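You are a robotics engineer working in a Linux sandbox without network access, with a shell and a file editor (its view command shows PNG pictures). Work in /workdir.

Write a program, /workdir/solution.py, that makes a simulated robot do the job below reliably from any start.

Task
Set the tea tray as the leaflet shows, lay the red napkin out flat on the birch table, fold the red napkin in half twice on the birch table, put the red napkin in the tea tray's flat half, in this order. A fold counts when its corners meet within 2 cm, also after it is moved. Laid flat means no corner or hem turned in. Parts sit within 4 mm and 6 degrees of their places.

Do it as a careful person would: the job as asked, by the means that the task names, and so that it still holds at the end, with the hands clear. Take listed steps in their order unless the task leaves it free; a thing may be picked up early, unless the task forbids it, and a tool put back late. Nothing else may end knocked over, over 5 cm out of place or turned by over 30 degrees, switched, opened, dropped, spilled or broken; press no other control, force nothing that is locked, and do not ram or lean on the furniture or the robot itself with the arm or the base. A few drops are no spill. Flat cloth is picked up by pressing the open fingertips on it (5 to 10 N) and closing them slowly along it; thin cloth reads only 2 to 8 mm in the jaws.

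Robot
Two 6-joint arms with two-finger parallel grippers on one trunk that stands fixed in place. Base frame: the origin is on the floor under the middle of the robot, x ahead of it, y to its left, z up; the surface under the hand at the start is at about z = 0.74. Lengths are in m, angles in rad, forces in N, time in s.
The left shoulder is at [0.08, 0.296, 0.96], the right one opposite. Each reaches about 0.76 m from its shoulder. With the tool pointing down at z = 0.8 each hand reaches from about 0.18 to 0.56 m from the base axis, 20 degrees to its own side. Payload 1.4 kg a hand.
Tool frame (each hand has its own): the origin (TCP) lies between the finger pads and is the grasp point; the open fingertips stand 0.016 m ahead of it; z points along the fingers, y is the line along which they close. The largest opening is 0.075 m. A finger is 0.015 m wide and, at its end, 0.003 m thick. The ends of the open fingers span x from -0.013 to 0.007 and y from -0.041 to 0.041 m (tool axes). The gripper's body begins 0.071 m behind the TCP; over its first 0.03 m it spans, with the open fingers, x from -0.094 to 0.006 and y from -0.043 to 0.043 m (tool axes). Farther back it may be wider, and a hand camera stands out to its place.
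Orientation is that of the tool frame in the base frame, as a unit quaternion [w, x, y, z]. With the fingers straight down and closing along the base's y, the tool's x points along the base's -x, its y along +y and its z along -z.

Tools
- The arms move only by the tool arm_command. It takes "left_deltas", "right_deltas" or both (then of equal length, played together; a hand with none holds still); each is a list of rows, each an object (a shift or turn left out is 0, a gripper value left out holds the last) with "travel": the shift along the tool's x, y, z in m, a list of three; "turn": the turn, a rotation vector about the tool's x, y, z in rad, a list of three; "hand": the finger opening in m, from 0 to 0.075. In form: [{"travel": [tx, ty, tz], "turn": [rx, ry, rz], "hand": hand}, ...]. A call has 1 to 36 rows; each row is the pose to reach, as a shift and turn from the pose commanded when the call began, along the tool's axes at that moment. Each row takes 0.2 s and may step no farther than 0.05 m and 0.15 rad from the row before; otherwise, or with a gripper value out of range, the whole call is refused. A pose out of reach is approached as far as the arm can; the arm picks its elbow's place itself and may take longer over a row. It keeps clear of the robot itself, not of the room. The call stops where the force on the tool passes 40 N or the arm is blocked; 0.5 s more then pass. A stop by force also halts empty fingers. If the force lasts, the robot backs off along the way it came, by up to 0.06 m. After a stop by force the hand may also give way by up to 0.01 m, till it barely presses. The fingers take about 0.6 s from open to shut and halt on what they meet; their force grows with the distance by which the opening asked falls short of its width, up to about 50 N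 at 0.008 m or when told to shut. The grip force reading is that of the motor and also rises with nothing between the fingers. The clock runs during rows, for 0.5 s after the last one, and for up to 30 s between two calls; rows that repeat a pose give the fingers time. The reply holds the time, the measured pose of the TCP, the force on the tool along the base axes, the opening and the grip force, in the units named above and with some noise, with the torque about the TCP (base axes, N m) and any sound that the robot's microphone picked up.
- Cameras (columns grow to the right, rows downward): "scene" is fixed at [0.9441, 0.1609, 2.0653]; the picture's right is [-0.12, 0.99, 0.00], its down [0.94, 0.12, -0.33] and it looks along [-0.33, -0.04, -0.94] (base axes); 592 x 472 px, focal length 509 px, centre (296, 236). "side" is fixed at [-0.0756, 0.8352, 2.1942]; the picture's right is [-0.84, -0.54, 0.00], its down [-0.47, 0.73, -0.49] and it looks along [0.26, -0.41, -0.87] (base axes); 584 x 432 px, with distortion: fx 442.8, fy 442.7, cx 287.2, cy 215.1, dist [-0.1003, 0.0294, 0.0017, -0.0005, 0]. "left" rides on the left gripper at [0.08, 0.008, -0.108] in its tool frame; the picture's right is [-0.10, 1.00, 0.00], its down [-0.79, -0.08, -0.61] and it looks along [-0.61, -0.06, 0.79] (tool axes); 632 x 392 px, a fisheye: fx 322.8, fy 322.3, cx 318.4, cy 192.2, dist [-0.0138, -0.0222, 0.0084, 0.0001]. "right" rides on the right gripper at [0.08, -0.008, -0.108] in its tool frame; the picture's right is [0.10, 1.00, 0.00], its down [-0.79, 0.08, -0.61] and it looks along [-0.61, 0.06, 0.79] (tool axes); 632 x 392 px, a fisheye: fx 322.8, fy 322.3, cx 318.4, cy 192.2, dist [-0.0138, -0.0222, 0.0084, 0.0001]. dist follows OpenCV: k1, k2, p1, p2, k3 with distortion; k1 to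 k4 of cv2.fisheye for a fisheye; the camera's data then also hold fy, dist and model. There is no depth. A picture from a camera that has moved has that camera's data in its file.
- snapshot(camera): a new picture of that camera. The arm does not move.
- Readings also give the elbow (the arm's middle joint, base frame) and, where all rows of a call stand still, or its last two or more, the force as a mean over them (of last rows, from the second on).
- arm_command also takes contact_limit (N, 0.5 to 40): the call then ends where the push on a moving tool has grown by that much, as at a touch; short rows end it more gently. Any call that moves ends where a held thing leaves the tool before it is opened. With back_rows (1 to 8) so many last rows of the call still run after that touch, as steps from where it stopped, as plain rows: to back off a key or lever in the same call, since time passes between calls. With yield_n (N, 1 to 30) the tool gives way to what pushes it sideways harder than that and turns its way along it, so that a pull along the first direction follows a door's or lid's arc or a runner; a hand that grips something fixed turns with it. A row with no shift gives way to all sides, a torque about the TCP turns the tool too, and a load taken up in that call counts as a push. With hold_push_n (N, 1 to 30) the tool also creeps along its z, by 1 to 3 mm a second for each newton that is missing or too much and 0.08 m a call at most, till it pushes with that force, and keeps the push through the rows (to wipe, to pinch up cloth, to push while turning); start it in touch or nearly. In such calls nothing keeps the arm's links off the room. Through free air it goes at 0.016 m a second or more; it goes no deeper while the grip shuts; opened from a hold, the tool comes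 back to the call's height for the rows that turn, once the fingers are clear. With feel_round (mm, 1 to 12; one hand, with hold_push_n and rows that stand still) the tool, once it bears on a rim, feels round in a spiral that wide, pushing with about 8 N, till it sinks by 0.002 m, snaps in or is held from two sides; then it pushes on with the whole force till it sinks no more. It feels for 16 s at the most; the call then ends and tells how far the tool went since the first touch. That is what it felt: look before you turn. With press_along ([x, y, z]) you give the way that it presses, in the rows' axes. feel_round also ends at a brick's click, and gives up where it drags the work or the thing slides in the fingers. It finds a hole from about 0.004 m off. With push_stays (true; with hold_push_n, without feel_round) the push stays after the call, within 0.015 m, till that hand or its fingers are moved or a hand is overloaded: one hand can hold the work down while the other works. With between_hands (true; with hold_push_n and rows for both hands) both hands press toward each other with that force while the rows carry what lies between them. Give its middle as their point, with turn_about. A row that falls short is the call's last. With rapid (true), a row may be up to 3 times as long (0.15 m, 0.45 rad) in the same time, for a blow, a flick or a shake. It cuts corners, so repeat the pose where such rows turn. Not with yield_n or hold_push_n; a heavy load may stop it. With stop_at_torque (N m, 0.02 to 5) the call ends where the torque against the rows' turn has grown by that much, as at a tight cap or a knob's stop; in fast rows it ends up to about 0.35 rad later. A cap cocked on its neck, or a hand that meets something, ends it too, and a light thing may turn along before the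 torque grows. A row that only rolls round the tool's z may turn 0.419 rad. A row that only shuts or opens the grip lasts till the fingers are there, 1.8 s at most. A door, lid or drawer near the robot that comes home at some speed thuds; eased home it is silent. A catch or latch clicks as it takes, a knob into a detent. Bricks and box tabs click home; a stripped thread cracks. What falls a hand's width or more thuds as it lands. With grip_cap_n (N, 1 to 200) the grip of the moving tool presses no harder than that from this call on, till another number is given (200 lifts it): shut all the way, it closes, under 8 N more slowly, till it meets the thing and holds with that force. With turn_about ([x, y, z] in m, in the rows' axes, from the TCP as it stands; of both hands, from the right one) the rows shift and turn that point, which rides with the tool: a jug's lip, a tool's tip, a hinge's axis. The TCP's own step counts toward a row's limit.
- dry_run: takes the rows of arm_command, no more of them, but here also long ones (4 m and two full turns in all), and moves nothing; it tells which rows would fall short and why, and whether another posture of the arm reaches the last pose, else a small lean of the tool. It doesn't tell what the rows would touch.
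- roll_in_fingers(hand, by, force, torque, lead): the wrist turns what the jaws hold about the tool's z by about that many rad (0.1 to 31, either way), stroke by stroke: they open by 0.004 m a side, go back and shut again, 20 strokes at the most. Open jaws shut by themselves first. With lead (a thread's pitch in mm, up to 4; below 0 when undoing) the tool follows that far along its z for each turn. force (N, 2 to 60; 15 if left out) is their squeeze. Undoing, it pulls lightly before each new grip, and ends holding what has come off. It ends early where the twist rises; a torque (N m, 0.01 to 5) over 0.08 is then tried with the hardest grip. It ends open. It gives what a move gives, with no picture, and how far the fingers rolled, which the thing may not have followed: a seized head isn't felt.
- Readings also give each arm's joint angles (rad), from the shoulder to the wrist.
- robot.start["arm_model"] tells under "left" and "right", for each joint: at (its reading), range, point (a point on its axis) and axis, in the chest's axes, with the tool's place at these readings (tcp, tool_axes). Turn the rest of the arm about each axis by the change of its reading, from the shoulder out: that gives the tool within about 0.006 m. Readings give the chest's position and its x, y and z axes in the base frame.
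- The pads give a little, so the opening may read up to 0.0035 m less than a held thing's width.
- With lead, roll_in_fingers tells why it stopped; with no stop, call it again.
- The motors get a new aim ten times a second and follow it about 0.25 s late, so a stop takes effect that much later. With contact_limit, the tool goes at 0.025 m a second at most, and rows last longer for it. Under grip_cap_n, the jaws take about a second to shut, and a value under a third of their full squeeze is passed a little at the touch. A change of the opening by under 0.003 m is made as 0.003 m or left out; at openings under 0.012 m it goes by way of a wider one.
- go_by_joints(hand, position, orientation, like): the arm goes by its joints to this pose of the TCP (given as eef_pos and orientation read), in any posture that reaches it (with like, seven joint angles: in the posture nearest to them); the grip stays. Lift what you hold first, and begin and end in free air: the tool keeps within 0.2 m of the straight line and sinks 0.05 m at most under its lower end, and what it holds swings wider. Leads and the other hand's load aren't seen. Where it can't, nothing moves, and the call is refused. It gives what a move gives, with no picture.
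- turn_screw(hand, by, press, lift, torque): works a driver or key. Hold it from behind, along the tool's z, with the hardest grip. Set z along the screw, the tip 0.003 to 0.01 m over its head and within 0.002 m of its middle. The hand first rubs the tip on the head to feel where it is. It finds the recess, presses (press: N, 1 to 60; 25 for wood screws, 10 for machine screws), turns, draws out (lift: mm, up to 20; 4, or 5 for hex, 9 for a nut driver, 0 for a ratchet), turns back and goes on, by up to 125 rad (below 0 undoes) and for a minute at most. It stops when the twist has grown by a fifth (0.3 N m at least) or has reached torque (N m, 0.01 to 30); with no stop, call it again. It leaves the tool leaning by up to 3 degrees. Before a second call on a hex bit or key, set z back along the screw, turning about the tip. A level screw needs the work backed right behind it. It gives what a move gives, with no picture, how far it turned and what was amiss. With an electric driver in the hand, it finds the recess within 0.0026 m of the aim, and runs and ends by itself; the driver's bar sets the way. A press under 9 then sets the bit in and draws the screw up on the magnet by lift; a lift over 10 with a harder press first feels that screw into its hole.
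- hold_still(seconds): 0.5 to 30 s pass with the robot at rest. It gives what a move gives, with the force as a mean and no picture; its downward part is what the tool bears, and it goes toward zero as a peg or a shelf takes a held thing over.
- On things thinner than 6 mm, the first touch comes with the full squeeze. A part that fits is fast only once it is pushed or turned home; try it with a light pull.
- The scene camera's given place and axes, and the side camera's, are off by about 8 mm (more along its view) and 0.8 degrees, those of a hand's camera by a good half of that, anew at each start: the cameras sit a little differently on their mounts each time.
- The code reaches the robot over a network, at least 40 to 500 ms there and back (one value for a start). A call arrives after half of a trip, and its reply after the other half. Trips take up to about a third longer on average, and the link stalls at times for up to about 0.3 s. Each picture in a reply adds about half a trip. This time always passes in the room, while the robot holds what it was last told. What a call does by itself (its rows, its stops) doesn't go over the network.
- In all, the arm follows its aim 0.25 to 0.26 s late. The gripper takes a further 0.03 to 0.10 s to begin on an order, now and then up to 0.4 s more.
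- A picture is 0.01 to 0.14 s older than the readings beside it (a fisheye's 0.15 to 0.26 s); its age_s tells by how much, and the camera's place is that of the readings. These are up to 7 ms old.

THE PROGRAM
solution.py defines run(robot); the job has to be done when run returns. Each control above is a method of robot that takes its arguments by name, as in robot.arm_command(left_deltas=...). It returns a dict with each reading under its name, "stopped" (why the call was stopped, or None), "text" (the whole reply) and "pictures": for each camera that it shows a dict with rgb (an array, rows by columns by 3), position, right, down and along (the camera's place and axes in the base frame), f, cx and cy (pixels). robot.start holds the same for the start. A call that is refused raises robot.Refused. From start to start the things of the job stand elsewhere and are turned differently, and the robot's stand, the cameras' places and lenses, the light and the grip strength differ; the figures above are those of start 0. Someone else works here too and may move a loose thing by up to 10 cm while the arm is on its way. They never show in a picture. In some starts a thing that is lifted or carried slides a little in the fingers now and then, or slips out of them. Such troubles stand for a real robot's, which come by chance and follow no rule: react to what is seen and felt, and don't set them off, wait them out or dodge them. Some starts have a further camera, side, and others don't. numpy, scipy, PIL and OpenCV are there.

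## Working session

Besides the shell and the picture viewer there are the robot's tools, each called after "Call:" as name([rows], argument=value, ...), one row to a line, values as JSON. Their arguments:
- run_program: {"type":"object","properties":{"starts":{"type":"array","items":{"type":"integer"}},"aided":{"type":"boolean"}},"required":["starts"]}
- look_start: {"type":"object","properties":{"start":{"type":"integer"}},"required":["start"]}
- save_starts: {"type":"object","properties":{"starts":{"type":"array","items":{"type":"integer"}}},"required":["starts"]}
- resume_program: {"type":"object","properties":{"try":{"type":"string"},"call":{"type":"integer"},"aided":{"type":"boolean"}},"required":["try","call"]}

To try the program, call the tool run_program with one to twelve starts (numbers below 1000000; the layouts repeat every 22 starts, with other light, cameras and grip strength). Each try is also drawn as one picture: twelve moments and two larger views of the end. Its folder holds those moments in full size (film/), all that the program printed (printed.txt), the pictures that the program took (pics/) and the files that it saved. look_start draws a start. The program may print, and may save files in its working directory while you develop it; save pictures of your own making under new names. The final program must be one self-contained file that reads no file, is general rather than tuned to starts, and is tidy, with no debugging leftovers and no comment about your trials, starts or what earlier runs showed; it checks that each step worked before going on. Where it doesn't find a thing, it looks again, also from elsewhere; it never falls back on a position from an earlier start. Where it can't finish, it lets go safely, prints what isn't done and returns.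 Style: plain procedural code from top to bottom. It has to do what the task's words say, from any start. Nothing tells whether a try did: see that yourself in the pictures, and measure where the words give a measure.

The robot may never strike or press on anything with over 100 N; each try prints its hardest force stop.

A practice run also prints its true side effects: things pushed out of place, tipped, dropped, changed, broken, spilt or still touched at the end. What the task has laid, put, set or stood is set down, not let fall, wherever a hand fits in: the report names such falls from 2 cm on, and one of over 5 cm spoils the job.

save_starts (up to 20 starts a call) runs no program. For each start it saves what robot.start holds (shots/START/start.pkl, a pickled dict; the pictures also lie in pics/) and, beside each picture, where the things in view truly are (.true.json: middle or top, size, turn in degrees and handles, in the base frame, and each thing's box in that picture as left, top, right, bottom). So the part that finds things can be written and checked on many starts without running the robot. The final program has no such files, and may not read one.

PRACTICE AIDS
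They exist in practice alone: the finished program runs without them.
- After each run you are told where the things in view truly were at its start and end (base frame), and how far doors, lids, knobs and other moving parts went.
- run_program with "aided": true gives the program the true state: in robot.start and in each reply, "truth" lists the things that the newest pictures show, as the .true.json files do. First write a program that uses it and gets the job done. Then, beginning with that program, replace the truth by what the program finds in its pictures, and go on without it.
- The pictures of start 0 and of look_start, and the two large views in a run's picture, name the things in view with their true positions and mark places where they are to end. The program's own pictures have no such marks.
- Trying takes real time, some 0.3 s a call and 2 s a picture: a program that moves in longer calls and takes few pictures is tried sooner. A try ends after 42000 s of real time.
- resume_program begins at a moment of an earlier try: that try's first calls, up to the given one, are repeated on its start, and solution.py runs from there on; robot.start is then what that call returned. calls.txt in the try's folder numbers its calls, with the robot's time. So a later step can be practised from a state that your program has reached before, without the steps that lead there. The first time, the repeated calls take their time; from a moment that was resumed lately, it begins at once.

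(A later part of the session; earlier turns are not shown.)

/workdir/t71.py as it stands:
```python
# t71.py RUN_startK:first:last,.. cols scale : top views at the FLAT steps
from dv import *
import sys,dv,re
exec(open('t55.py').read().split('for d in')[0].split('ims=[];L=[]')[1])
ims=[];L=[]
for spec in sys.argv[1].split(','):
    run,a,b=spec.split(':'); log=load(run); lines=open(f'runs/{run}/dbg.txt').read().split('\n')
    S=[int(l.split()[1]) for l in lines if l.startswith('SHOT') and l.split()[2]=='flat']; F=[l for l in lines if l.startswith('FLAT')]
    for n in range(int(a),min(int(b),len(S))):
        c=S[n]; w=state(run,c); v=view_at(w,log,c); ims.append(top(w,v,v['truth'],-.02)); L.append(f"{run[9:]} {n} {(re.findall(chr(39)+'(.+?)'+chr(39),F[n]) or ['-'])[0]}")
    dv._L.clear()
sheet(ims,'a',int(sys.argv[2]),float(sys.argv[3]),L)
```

View /workdir/v/a.png

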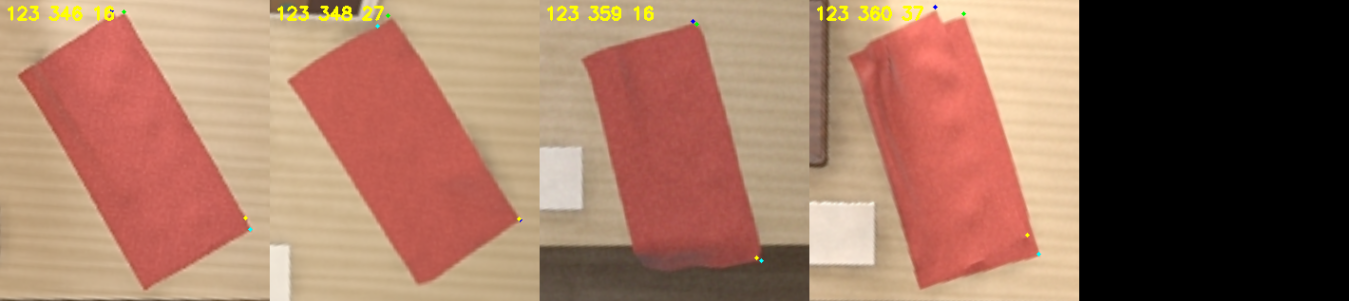

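```bash
cd /workdir && for s in 346 359 360; do sed -n '/^BAD/,$p' runs/123_start$s/dbg.txt | grep -v "look\|press\|above\|CHECK\|cloth shift\|fresh" | head -12 | cut -c1-150; done; python3 t71.py 123_start346:6:14,123_start359:6:14,123_start360:6:10 7 .62
```

```text
BAD first fold
  hem 1 [[0.09, -0.4], [0.36, -0.24]] -inf None
  shake 0.82 {'r': [(15, 30), (15, 30)]}
  pinch {'r': (0.0027, array([ 5.2,  5.6, -0.3]))}
SHOT 520 hang t 760 open 0.13 top 332 sides [224, 18, 203, 43] diag [231, 197] z [332, 118, 111, 312] w [750, 27]
SHOT 528 flat t 775 open 0.23 top 53 sides [175, 58, 119, 42] diag [149, 139] z [2, 21, 1, 25] w [750, 746]
FLAT [] 0.225 [176. 114. 177. 141.] [ 8.  3. 11.  3.] 24 far flat False
  slide 0.62 {'r': [(0, 0), (0, 0)]} {'r': [[0.07, -0.25], [0.07, -0.25], [0.18, -0.27]]}
SHOT 543 flat t 801 open 0.23 top 44 sides [181, 68, 136, 36] diag [148, 161] z [1, 27, 1, 32] w [750, 746]
FLAT ['draw'] 0.219 [175. 119. 177. 129.] [16.  6. 12.  3.] 20 far flat False
  slide 0.62 {'r': [(75, 0), (75, 0)]} {'r': [[0.21, -0.34], [0.08, -0.49]]}
SHOT 559 flat t 832 open 0.29 top 47 sides [258, 60, 203, 40] diag [230, 232] z [1, 11, 1, 27] w [750, 750]
BAD first fold
  hem 1 [[0.01, -0.3], [0.28, -0.23]] -4.29 {'l': [(-179, 30), (-120, 10)], 'r': [(15, 30), (-90, 30)]}
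  !! 644 986.9 ['right hand out of reach, approached as far as the arm can: row 14 (row 14: the arm would meet the other arm; short by 0.011 m and 0.0
  !! 645 988.3 ['left hand out of reach, approached as far as the arm can: row 4 (row 4: joint 6 at its end (1 is at the shoulder); short by 0.009 m a
  !! 646 989.1 ["right hand out of reach, approached as far as the arm can: row 1 (row 1: the arm can't take that pose from this posture; short by 0.0
  !! 647 990.0 ['left hand out of reach, approached as far as the arm can: row 1 (row 1: the arm would meet the other arm; short by 0.018 m and 0.017 
  !! 648 990.8 ['right hand out of reach, approached as far as the arm can: row 1 (row 1: the arm would meet the other arm; short by 0.009 m and 0.017
  !! 649 992.0 ['left hand out of reach, approached as far as the arm can: row 3 (row 3: joint 6 at its end (1 is at the shoulder); short by 0.016 m a
  !! 651 994.5 ['left hand out of reach, approached as far as the arm can: row 2 (row 2: the arm would meet the other arm; short by 0.024 m and 0.0 ra
  !! 652 995.6 ['right hand out of reach, approached as far as the arm can: row 1 (row 1: the arm would meet the other arm; short by 0.009 m and 0.0 r
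  !! 653 996.5 ['stopped in row 2 (left hand): the arm was blocked (arm near the other arm); the commanded pose is now the measured one']
  !! 654 997.4 ["right hand out of reach, approached as far as the arm can: row 1 (row 1: the arm can't take that pose from this posture; short by 0.0
BAD first fold
  hem 1 [[0.06, -0.28], [0.36, -0.19]] -2.98 {'l': [(-164, 20), (-136, 30)], 'r': [(3, 40), (-91, 40)]}
  !! 545 924.8 ['right hand out of reach, approached as far as the arm can: row 17 (row 17: the arm would meet the other arm; short by 0.024 m and 0.0
  !! 546 926.4 ['the left forearm leant on something, up to 10 N']
  !! 547 927.8 ['right hand out of reach, approached as far as the arm can: row 3 (row 3: the arm would meet the other arm; short by 0.012 m and 0.0 r
  !! 548 928.7 ['left hand out of reach, approached as far as the arm can: row 1 (row 1: the arm would meet the other arm; short by 0.015 m and 0.017 
  !! 549 930.2 ['right hand out of reach, approached as far as the arm can: row 3 (row 3: the arm would meet the other arm; short by 0.006 m and 0.0 r
  !! 550 931.8 ['the right upper arm leant on something, up to 17 N']
  !! 552 934.6 ['left hand out of reach, approached as far as the arm can: row 2 (row 2: the arm would meet the other arm; short by 0.019 m and 0.0 ra
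  !! 553 936.0 ['right hand out of reach, approached as far as the arm can: row 3 (row 3: the arm would meet the other arm; short by 0.025 m and 0.017
  !! 554 937.0 ['left hand out of reach, approached as far as the arm can: row 1 (row 1: the arm would meet the other arm; short by 0.006 m and 0.0 ra
  !! 555 938.2 ['right hand out of reach, approached as far as the arm can: row 2 (row 2: the arm would meet the other arm; short by 0.006 m and 0.0 r
```

View /workdir/v/a.png

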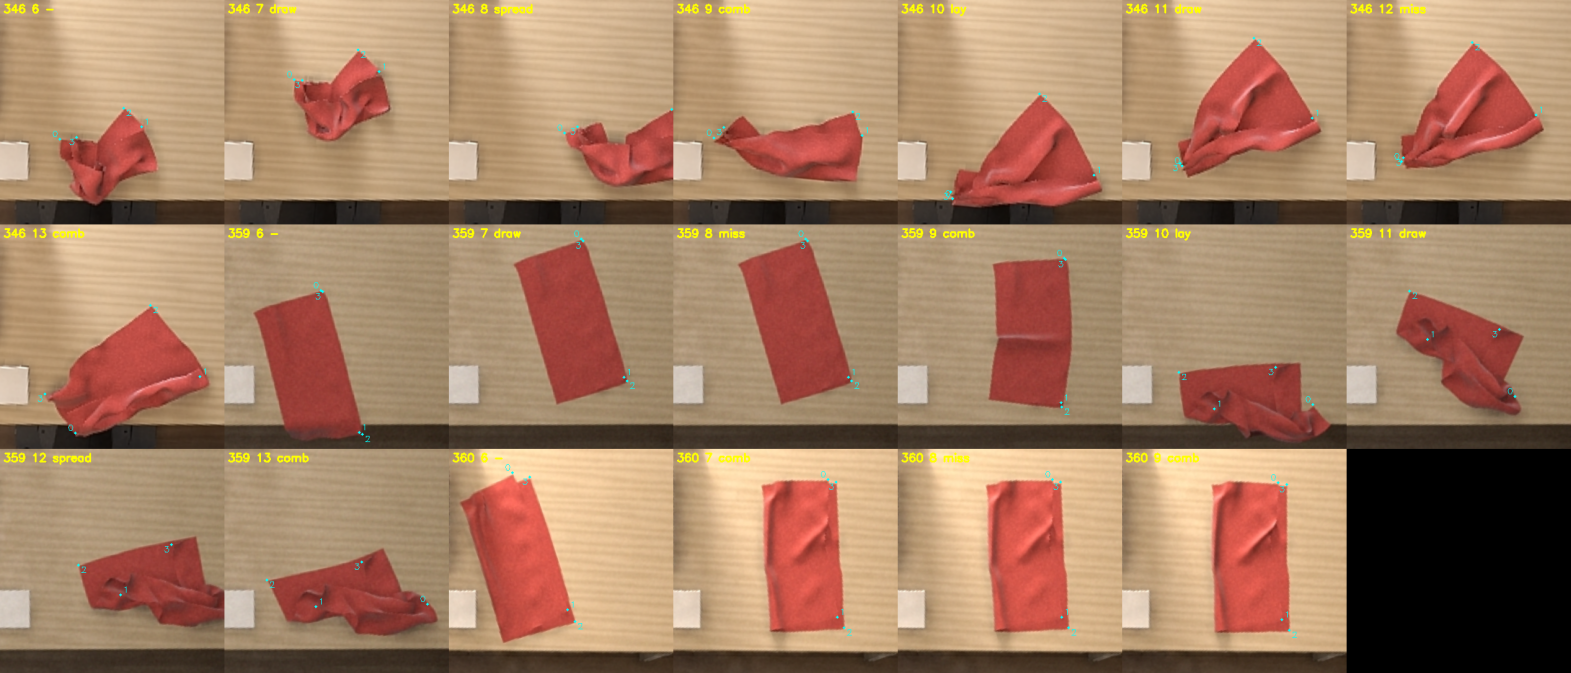

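```bash
cd /workdir && wc -l src/*.py
```

```text
   282 src/a_base.py
   272 src/b_vision.py
   250 src/c_room.py
   612 src/d_parts.py
   155 src/e_cloth.py
   394 src/f_hands.py
   260 src/g_lay.py
   294 src/h_fold.py
   129 src/z_run.py
  2648 total
```

```bash
cd /workdir && cat src/z_run.py src/h_fold.py
```

```text
# ---------------------------------------------------------------- the job

STEPS = ("set the tea tray", "lay the napkin flat", "fold it in half", "fold it in half again", "put it in the tray")


def is_folded(outline, folds, short, long, bent):
    """Whether an outline is that of the napkin after so many folds: four sides, none too `short`, `long` or `bent`."""
    corners = four_corners(outline)
    spare = np.sort(np.linalg.norm(sides_of(corners), axis=1)) - np.array([0.5, 0.5, 1 / folds, 1 / folds]) * SIDE
    return -short < spare.min() and spare.max() < long and np.abs(beyond(corners, outline)).max() < bent


def is_in_tray(w, outline):
    ahead, aside = turned(outline - w["places"]["tray"][:2], -w["places"]["tray"][2]).T
    return max(np.abs(ahead).max() - TRAY_INSIDE[0], aside.max() - INSERT_EDGE, -aside.min() - TRAY_INSIDE[1]) < 0.012


def open_again(w, red, outline):
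    """Undo folds that came out badly, by the top layer on the side away from the last crease."""
    area, corners, tips = area_of(outline) / SIDE ** 2, four_corners(outline), tips_of(outline)
    crease = creased_side(w, outline)
    if 0.42 < area < 0.65 and lay_by_best_hem(w, red, outline, [(1, tips[crease - 2], tips[crease - 1])], 0.02):
        return
    if area < 0.65:
        closed = closed_corner(w, corners)
        shake_out(w, red, corners[closed - 2] + 0.05 * unit(corners[closed] - corners[closed - 2]))


def fold_once(w):
    """Lay the napkin flat and fold it in half. Returns its map and its outline."""
    for leeway in np.linspace(1, 1.6, 5):
        w["steps done"] = 1
        red, outline = lay_flat(w)
        w["steps done"] = 2
        if first_fold(w, red, outline):
            red, outline = see_folded(w)
            tell(w, "fold1", outline)  #DBG
            if is_folded(outline, 1, 0.0125 * leeway, 0.012 * leeway, 0.014 * leeway):
                w["steps done"] = 3
                return red, outline
            print("BAD first fold")  #DBG
            open_again(w, red, outline)
    raise RuntimeError("the napkin could not be folded in half")


def fold_again(w, red, outline):
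    """Fold the halved napkin across. Returns its map and its outline."""
    inset = HEM_INSET
    for _ in range(6):
        inset += 0.004 * second_fold(w, red, outline, inset)
        red, outline = see_folded(w)
        tell(w, "fold2", outline)  #DBG
        if not is_folded(outline, 1, 0.04, 0.02, 0.02):
            return red, outline
    raise RuntimeError("the halved napkin could not be taken up")


def fold_twice(w):
    """Lay the napkin flat and fold it in half twice."""
    for last in (False, True):
        red, outline = fold_again(w, *fold_once(w))
        if is_folded(outline, 2, 0.025, 0.02, 0.016):
            w["steps done"] = 4
            return
        print("BAD second fold")  #DBG
        if not last:
            open_again(w, red, outline)
    raise RuntimeError("the napkin could not be folded a second time")


def check_tray(w):
    """Look at the tray again, and at the uppermost parts in it."""
    place, share = search_tray(take(w, w["fixed"][0]), w["places"]["tray"])
    print("  tray", place - w["places"]["tray"], share)  #DBG
    if share > 0.5 and np.linalg.norm(place - w["places"]["tray"]) > 0.015:
        move_tray(w, place)
    covered = [part.get("on") for part in PARTS.values()]
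    doubtful = [name for name in PARTS if name not in covered]
    for target in calibration_poses(w)["left"][4:]:
        if doubtful and travel(w, "left", target):
            view, parts = look(w, "left"), w["parts"]
            doubtful = [name for name in doubtful if not see_seated(dict(w, parts=dict(parts)), view, name)]
    park(w)
    if doubtful:
        print("Not done: the " + " and the ".join(doubtful) + " no longer seem to sit right in the tray.")


def put_in_tray(w):
    red, outline = see_folded(w)
    for _ in range(4):
        draw_into_tray(w, red, outline)
        red, outline = see_folded(w)
        tell(w, "tray", outline)  #DBG
        if not is_folded(outline, 2, 0.06, 0.04, 0.03):
            raise RuntimeError("the napkin came unfolded on its way to the tray")
        if is_in_tray(w, outline):
            return
    raise RuntimeError("the napkin could not be brought into the tray's flat half")


def empty_hands(w):
    """Set down whatever the hands hold, and take them out of the way."""
    settle(w)
    for hand in HANDS:
        if hand in w["held"]:
            put_aside(w, hand)
        elif has_cloth(w, hand):
            here = aim(w, hand)
            move(w, hand, shifted(here, (TABLE_Z + 0.02 - tip_of(here)[2]) * UP), speed=0.05, contact_limit=8)
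            withdraw(w, [hand])
    park(w)


def run(robot):
    w = make_world(robot)
    try:
        set_tray(w, calibrate(w))
        fold_twice(w)
        check_tray(w)
        put_in_tray(w)
    except Exception as trouble:
        traceback.print_exc(file=sys.stdout)  #DBG
        print(f"Stopped: {trouble}. Not done: {', '.join(STEPS[w['steps done']:])}.")
        try:
            empty_hands(w)
        except robot.Refused as refusal:
            print(f"The hands could not be taken out of the way: {refusal}")


# ---------------------------------------------------------------- folding

BITE = 0.018                               # a pleat reaches this far up between the fingers
HANG = SIDE / 2 - BITE                     # how far the hems hang below the fingertips
HEM_INSET = 0.011                          # a fold's crease is pinched this far from its end
RIDGE = 0.061                              # for the second fold, the first crease's middle is lifted this high
DRAG = 0.016                               # and drawn this far away from the hems;
RIDGE_INSET = 0.039                        # the ridge is taken this far from them,
RIDGE_OPENING = 0.045                      # from this opening,
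RIDGE_SLOPE = 18 * DEG                     # where it falls by this much
RIDGE_BITE = 0.038                         # and reaches this far up between the fingers
TWO_LAYERS = 0.0017                        # a pleat of two layers reads thicker than this,
WHOLE_RIDGE = (0.0023, 0.006)              # and their ridge between these
SPREAD = 0.006                             # the hands part by this much to keep the ridge taut


def lifted_to(far):
    """Steps that lift cloth by its crease till it hangs free, and carry it to `far` from where it is to end."""
    high = HANG + 0.035
    return [(0, 0, 0.4 * high), (0, 0, 0.8 * high)] + [(share, share * far, high) for share in (0.25, 0.5, 0.75, 1)]


def first_fold_places(w):
    """Ways to lay the first fold: the crease is drawn toward the robot's left, and some way on so that no hem stays
    rolled under. Each is (worth, the crease's middle, the direction across it, steps)."""
    descent = np.array([(1, 1, 1), (1, 0.76, 0.84), (1, 0.5, 0.58), (1, 0.25, 0.28), (1, 0.09, 0.06), (1, 0, 0)])
    places = []
    for ahead, aside, across in grid((0.08, 0.02), (0.09, 0.03), (15 * DEG, 15 * DEG)) + (0.16, -0.25, -60 * DEG):
        middle = table_spot(w, ahead, aside)
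        things, edges = free_room(w, rim_of(middle + 0.04 * toward(across), across, (SIDE / 4 + 0.04, SIDE / 2)))
        if things > 0.005 and edges > -0.07:
            line = {"left": middle - (SIDE / 4 - 0.011) * toward(across),
                    "right": middle + (SIDE / 4 - RIDGE_INSET) * toward(across)}
            _, _, marks, faults = ridge_grips(w, line)
            worth = 1.5 * np.max(np.where(marks > 0, marks, -1) - faults)
            worth += 0.5 * aside - 5 * max(0, 0.025 - things) - 3 * max(0, 0.01 - edges)
            places += [(worth + 6 * far, middle - (SIDE / 4 - BITE) * toward(across), across,
                        lifted_to(far) + list(descent * (1, far, HANG))) for far in (0.2, 0.24)]
    return places


def crease_frame(middle, across, level=0.0, tip_over=0.0):
    """The frame of a held crease: x across it, y along it to the left hand; `tip_over` points the fingers back."""
    return pose(np.r_[middle, TABLE_Z + level], rot(across * UP) @ rot((0, tip_over, 0)))


def frame_of(line):
    return crease_frame((line["left"] + line["right"]) / 2, bearing(line["left"] - line["right"]) - np.pi / 2)


def ridge_grips(w, line):
    """Each hand's ways to take the second crease, leaning away from the other; the right one then swings to bring the
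    ridge level. Returns the poses that take it, those that hold it (in its frame), and each pair's mark and fault."""
    reach, taking, holding, faults = np.linalg.norm(line["left"] - line["right"]) / 2, {}, {}, []
    for hand, side, shares, spread in (("left", 1, [0], 0), ("right", -1, [1, 0.5, 0], SPREAD)):
        ways = [(lean * DEG, share, flip) for lean in (20, 25, 30, 35, 40, 44, 48) for share in shares for flip in (1, -1)]
        before, holding[hand] = (np.array([fingertips((0, side * (reach + held * spread)), -side * flip * np.pi / 2,
                                                      flip * (lean - held * share * RIDGE_SLOPE), -TABLE_Z)
                                           for lean, share, flip in ways]) for held in (0, 1))
        taking[hand] = frame_of(line) @ before
        faults.append([0.5 * abs(lean - 40 * DEG) + shares[0] - share for lean, share, _ in ways])
    marks = [np.minimum.outer(*(pose_marks(w, hand, taking[hand]) for hand in HANDS)), apart_marks(w, taking),
             apart_marks(w, {hand: frame_of(line) @ holding[hand] for hand in HANDS})]
    return taking, holding, np.min(marks, 0), np.add.outer(*faults)


def second_fold_ways(w, first):
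    """Ways to carry the second crease from its `first` frame: it is drawn up over the table's near edge, which sweeps
    all four layers back. Each is a worth and the frames on the way."""
    ways, start = [], bearing(first[:2, 0])
    for ahead, aside, across in grid((0.03, 0.015), (0.06, 0.03), (15 * DEG, 15 * DEG)) + (0.15, -0.24, 15 * DEG):
        crease = table_spot(w, ahead, aside)
        things, edges = free_room(w, rim_of(crease - (SIDE / 4 - BITE) * toward(across), across, (SIDE / 4, SIDE / 4)))
        behind = min(0.045 + SIDE / 4 * np.sin(across), table_spot(w, 0, aside)[0] - PLATE[0] - 0.022)
        far = (ahead + behind) / np.cos(across)
        if things > 0.01 and behind > 0.02 + SIDE / 4 * np.sin(across):
            worth = 2 * aside - across - 10 * max(0, 0.005 - edges) - 5 * max(0, 0.04 - things)
            corner = crease + turned((0.01, 0.055), across)
            worth += np.clip(taking_mark(w, {"left": corner}, across + 135 * DEG), -1.5, 0.4)
            steps = lifted_to(far) + [(1, far, HANG - 0.03), (1, far / 2 + 0.01, HANG / 2), (1, 0.02, 0.028), (1, 0, 0.008)]
            for hanging, lying in np.array([(10, 10), (25, 10), (40, 10), (25, 25), (40, 25), (-5, -5)]) * DEG:
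                frames = [crease_frame(first[:2, 3] + share * (crease - first[:2, 3]) - back * toward(across),
                                       start + share * wrapped(across - start), up,
                                       share * lying + back / far * (hanging - lying)) for share, back, up in steps]
                ways.append((worth - 0.5 * abs(lying - 10 * DEG) - 0.2 * abs(hanging - lying), np.array(frames)))
    return sorted(ways, key=lambda way: -way[0])


def middle_line(middles, first, inset):
    """The hands' spots on the line from the middle of a side to the middle of the opposite one."""
    left, right = middles[first], middles[first - 2]
    along = unit(left - right)
    return {"left": left - inset[0] * along, "right": right + inset[1] * along}


def trail_of(route):
    """The direction in which cloth trails at the end of a route."""
    return unit(tip_of(route[-2])[:2] - tip_of(route[-1])[:2])


def lay_crease(w, routes, lag):
    """Lay a held crease down with both halves trailing, and let go."""
    carry(w, routes, 0.1, lag)
    w["trail"] = trail_of(routes["left"])
    shot(w, "laid", HANDS)  #DBG
    let_down(w, HANDS, w["trail"])


def plan_first_fold(w, middles):
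    """The best way to fold the napkin by two of its hems' middles, twisting it only if need be: a mark and the routes."""
    places, best = first_fold_places(w), (0, None)
    for stiffness, askew, first in product((12, 3), (0, -8 * DEG, 8 * DEG), range(4)):
        spots = middle_line(middles, first, (HEM_INSET, HEM_INSET))
        along, fault = spots["left"] - spots["right"], 2 * abs(askew) + (stiffness < 12)
        closing, reach = bearing(along) - np.pi / 2, np.linalg.norm(along) / 2
        choices = [(worth - fault, crease_spots(middle, across, reach), {hand: across for hand in HANDS},
                    wrapped(across - closing), toward(across), tipped(across, 35 * DEG), steps)
                   for worth, middle, across, steps in places if worth - fault + 1 > best[0]]
        plan = plan_carry(w, spots, {"left": closing + askew, "right": closing}, choices, (30, 30, stiffness, 2))
        best = max(best, plan, key=lambda plan: plan[0])
    return best


def make_handy(w, red, outline):
    """Slide and turn the flat napkin to where it is easiest to fold."""
    middle, square = table_spot(w, SIDE / 2 + 0.012, MIDDLE + 0.03), toward(np.arange(4) * np.pi / 2) * SIDE / 2
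    angle = max(w["places"]["table"][2] + np.array([0, 8, 16]) * DEG,
                key=lambda angle: plan_first_fold(w, middle + turned(square, angle))[0])
    shift_napkin(w, red, outline, middle, wrapped(angle - bearing(sides_of(four_corners(outline))[0]), np.pi / 2))


def first_fold(w, red, outline):
    """Fold the flat napkin by the middles of two opposite hems. True if it was lifted."""
    for _ in range(3):
        mark, routes = plan_first_fold(w, side_middles(outline))
        print("  fold", round(mark, 2), routes and describe(routes))  #DBG
        if routes:
            taken = take_cloth(w, red, routes, 8, smooth=True)
            if taken:
                lay_crease(w, routes, 0.012)
            return taken
        make_handy(w, red, outline)
        red, outline = see_napkin(w)
        if not is_flat(outline, True):
            break
    return False


def see_folded(w):
    """The map of the folded napkin and its outline, with a corner that hangs over the table's near edge filled in."""
    red, outline = see_napkin(w)
    seen = outline[table_coords(w, outline)[:, 0] > 0.006]
    corners = four_corners(seen)
    corners = np.roll(corners, -table_coords(w, corners)[:, 0].argmin(), 0)
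    if table_coords(w, corners[0])[0] < -0.008:
        corners[0] = corners[1] + corners[3] - corners[2]
        whole = evenly_spaced(corners[[0, 1, 2, 3, 0]])
        points = np.vstack([seen, whole[table_coords(w, whole)[:, 0] <= 0.006]])
        outline = evenly_spaced(points[np.argsort(bearing(points - points.mean(0)))])
    return red, outline


def creased_side(w, outline):
    """Which side of the folded napkin is the crease that the hands last held."""
    middles = side_middles(outline)
    return np.argmin(unit(middles - middles.mean(0)) @ w["trail"])


def plan_second_fold(w, line):
    """The best way to take the second crease at the hands' spots and to lay it down: a mark and the routes."""
    (taking, holding, grip_marks, faults), best = ridge_grips(w, line), (-np.inf, None)
    for worth, frames in second_fold_ways(w, frame_of(line)):
        if worth + 0.5 <= best[0]:
            break
        poses = {hand: frames @ holding[hand][:, None] for hand in HANDS}
        poses["right"][:, :-2, 2, 3] -= RIDGE_BITE - BITE
        poses["right"][:, -2:, :2, 3] -= (RIDGE_BITE - BITE) * unit(frames[-1, :2, 0])
        marks = [pose_marks(w, hand, poses[hand].reshape(-1, 4, 4)).reshape(-1, len(frames)).min(1) for hand in HANDS]
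        marks = np.minimum(np.minimum.outer(*marks), grip_marks)
        worths = worth + np.where(marks > 0, np.minimum(marks, 0.5), -np.inf) - faults
        picks = np.unravel_index(worths.argmax(), worths.shape)
        routes = {hand: [taking[hand][pick], *poses[hand][pick]] for hand, pick in zip(HANDS, picks)}
        if worths.max() > best[0] and route_mark(w, routes) > 0:
            best = (worths.max(), routes)
    return best


def regrip(w, hand, by):
    """Loosen the fingers round a standing pleat, move them along it and shut them again."""
    set_grip(w, hand, 0.014)
    move(w, hand, shifted(aim(w, hand), by), speed=0.03, rest=1)
    for _ in range(2):
        set_grip(w, hand, 0, 1)
    print("  regrip", opening(w, hand))  #DBG


def take_ridge(w, left, right):
    """Lift the crease with the left hand and close the right one on the ridge; if it doesn't hold both layers, draw the
    ridge up farther and try again. `left` and `right` are the hands' poses on the flat cloth."""
    along = unit(tip_of(right) - tip_of(left))
    for more in (0, 0.012, 0.024):
        drag = DRAG + more
        move(w, "left", shifted(left, (RIDGE + more / 3) * UP + (0.008 - drag) * along), speed=0.05, rest=2)
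        shot(w, "ridge", ["right"])  #DBG
        ridge = shifted(right, 0.007 * UP - (0.008 + drag) * along)
        move(w, "right", shifted(ridge, 0.03 * UP + 0.01 * along), shifted(ridge, 0.004 * UP), speed=0.05)
        settle(w, ["right"])
        move(w, "right", ridge, speed=0.03, rest=2)
        for width in (0.022, 0.01, 0, 0):
            play(w, {"right": [ridge]}, {"right": width})
        shot(w, "took", ["right"])  #DBG
        if WHOLE_RIDGE[0] < opening(w, "right") < WHOLE_RIDGE[1] or more > 0.02:
            return
        set_grip(w, "right", RIDGE_OPENING, 4)
        move(w, "right", shifted(ridge, 0.04 * UP + 0.02 * along), speed=0.05)


def second_fold(w, red, outline, inset):
    """Fold the halved napkin across. Fingers pressed on its open side would take up the top layer only, so the left
    hand lifts the middle of the crease, `inset` from it, and the right one takes the ridge that this raises in both layers.

    True if the left hand closed on nothing.
    """
    line = middle_line(side_middles(outline), creased_side(w, outline), (inset, RIDGE_INSET))
    mark, routes = plan_second_fold(w, line)
    print("  fold", round(mark, 2), routes and describe(routes))  #DBG
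    targets = routes and hover(w, {hand: route[0] for hand, route in routes.items()}, red, PINCH, True)
    if not targets:
        return False
    left, right = (targets[hand] for hand in HANDS)
    along = unit(tip_of(right) - tip_of(left))
    move(w, "right", shifted(right, 0.06 * UP + 0.03 * along), speed=0.08, grip=RIDGE_OPENING)
    pinch(w, {"left": left}, 9)
    for _ in range(2):
        if has_cloth(w, "left") and opening(w, "left") < TWO_LAYERS:
            regrip(w, "left", -0.007 * along - 0.001 * UP)
            left = shifted(left, -0.007 * along)
    if not has_cloth(w, "left"):
        withdraw(w, HANDS)
        return True
    take_ridge(w, left, right)
    spare = apart(left, targets["left"])[0]
    routes["left"] = [shifted(frame, spare * unit(tip_of(frame) - tip_of(other))) for frame, other in zip(*routes.values())]
    lay_crease(w, routes, 0)
    return False


# ---------------------------------------------------------------- putting the napkin in the tray

CORNER_INSET = 0.014                       # the folded napkin is taken this far from its closed corner
INTO_TRAY = [(0, 0, 0.035), (0.3, 0.08, 0.07), (1, 0.27, 0.07), (1, 0.2, 0.07), (1, 0.1, 0.05), (1, 0.03, 0.02), (1, 0, 0)]


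def tray_places(w, inward):
    """Ways to draw the folded napkin by its closed corner over the tray's near right corner into the flat half."""
    tray = w["places"]["tray"]
    trail, places = tray[2] - 135 * DEG, []
    for margin in (0.024, 0.031, 0.038, 0.044, 0.05, 0.056):
        corner = apply(on_table(tray), (TRAY_INSIDE[0] - margin, INSERT_EDGE - min(margin, 0.038), 0))[:2]
        for tilt in np.array([0, 15, 23, 30, 36]) * DEG:
            places.append((-20 * margin - 0.3 * tilt, {"left": corner + CORNER_INSET * toward(trail)},
                           {"left": trail + np.pi / 2}, wrapped(trail - inward), toward(trail),
                           tipped(trail + np.pi / 2, tilt), INTO_TRAY))
    return places


def closed_corner(w, corners):
    """Which corner of the twice folded napkin is the middle of the cloth."""
    return np.argmin(unit(corners - corners.mean(0)) @ turned(w["trail"], np.pi / 4))


def plan_to_tray(w, corner, inward):
    """The best way to draw the napkin into the tray by a corner, taken askew only if need be: a mark and the route."""
    for strictness in (8, 2, 0.5):
        mark, routes = plan_carry(w, {"left": corner + CORNER_INSET * toward(inward)}, {"left": inward + np.pi / 2},
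                                  tray_places(w, inward), (strictness, 0, 0.4 * strictness, 0.05), TRAY_FLOOR + 0.005)
        if routes:
            break
    return mark, routes


def draw_into_tray(w, red, outline):
    """Squeeze the folded napkin's closed corner, which holds all four layers, and draw it into the tray."""
    corners = four_corners(outline)
    closed = closed_corner(w, corners)
    mark, routes = plan_to_tray(w, corners[closed], bearing(corners[closed - 2] - corners[closed]))
    print("  to tray", round(mark, 2), routes and describe(routes))  #DBG
    if routes and take_cloth(w, red, routes, 5, OPEN, True):
        shot(w, "taken", ["left"])  #DBG
        carry(w, routes, 0.08)
        shot(w, "laid", ["left"])  #DBG
        withdraw(w, ["left"], 0.035)
```

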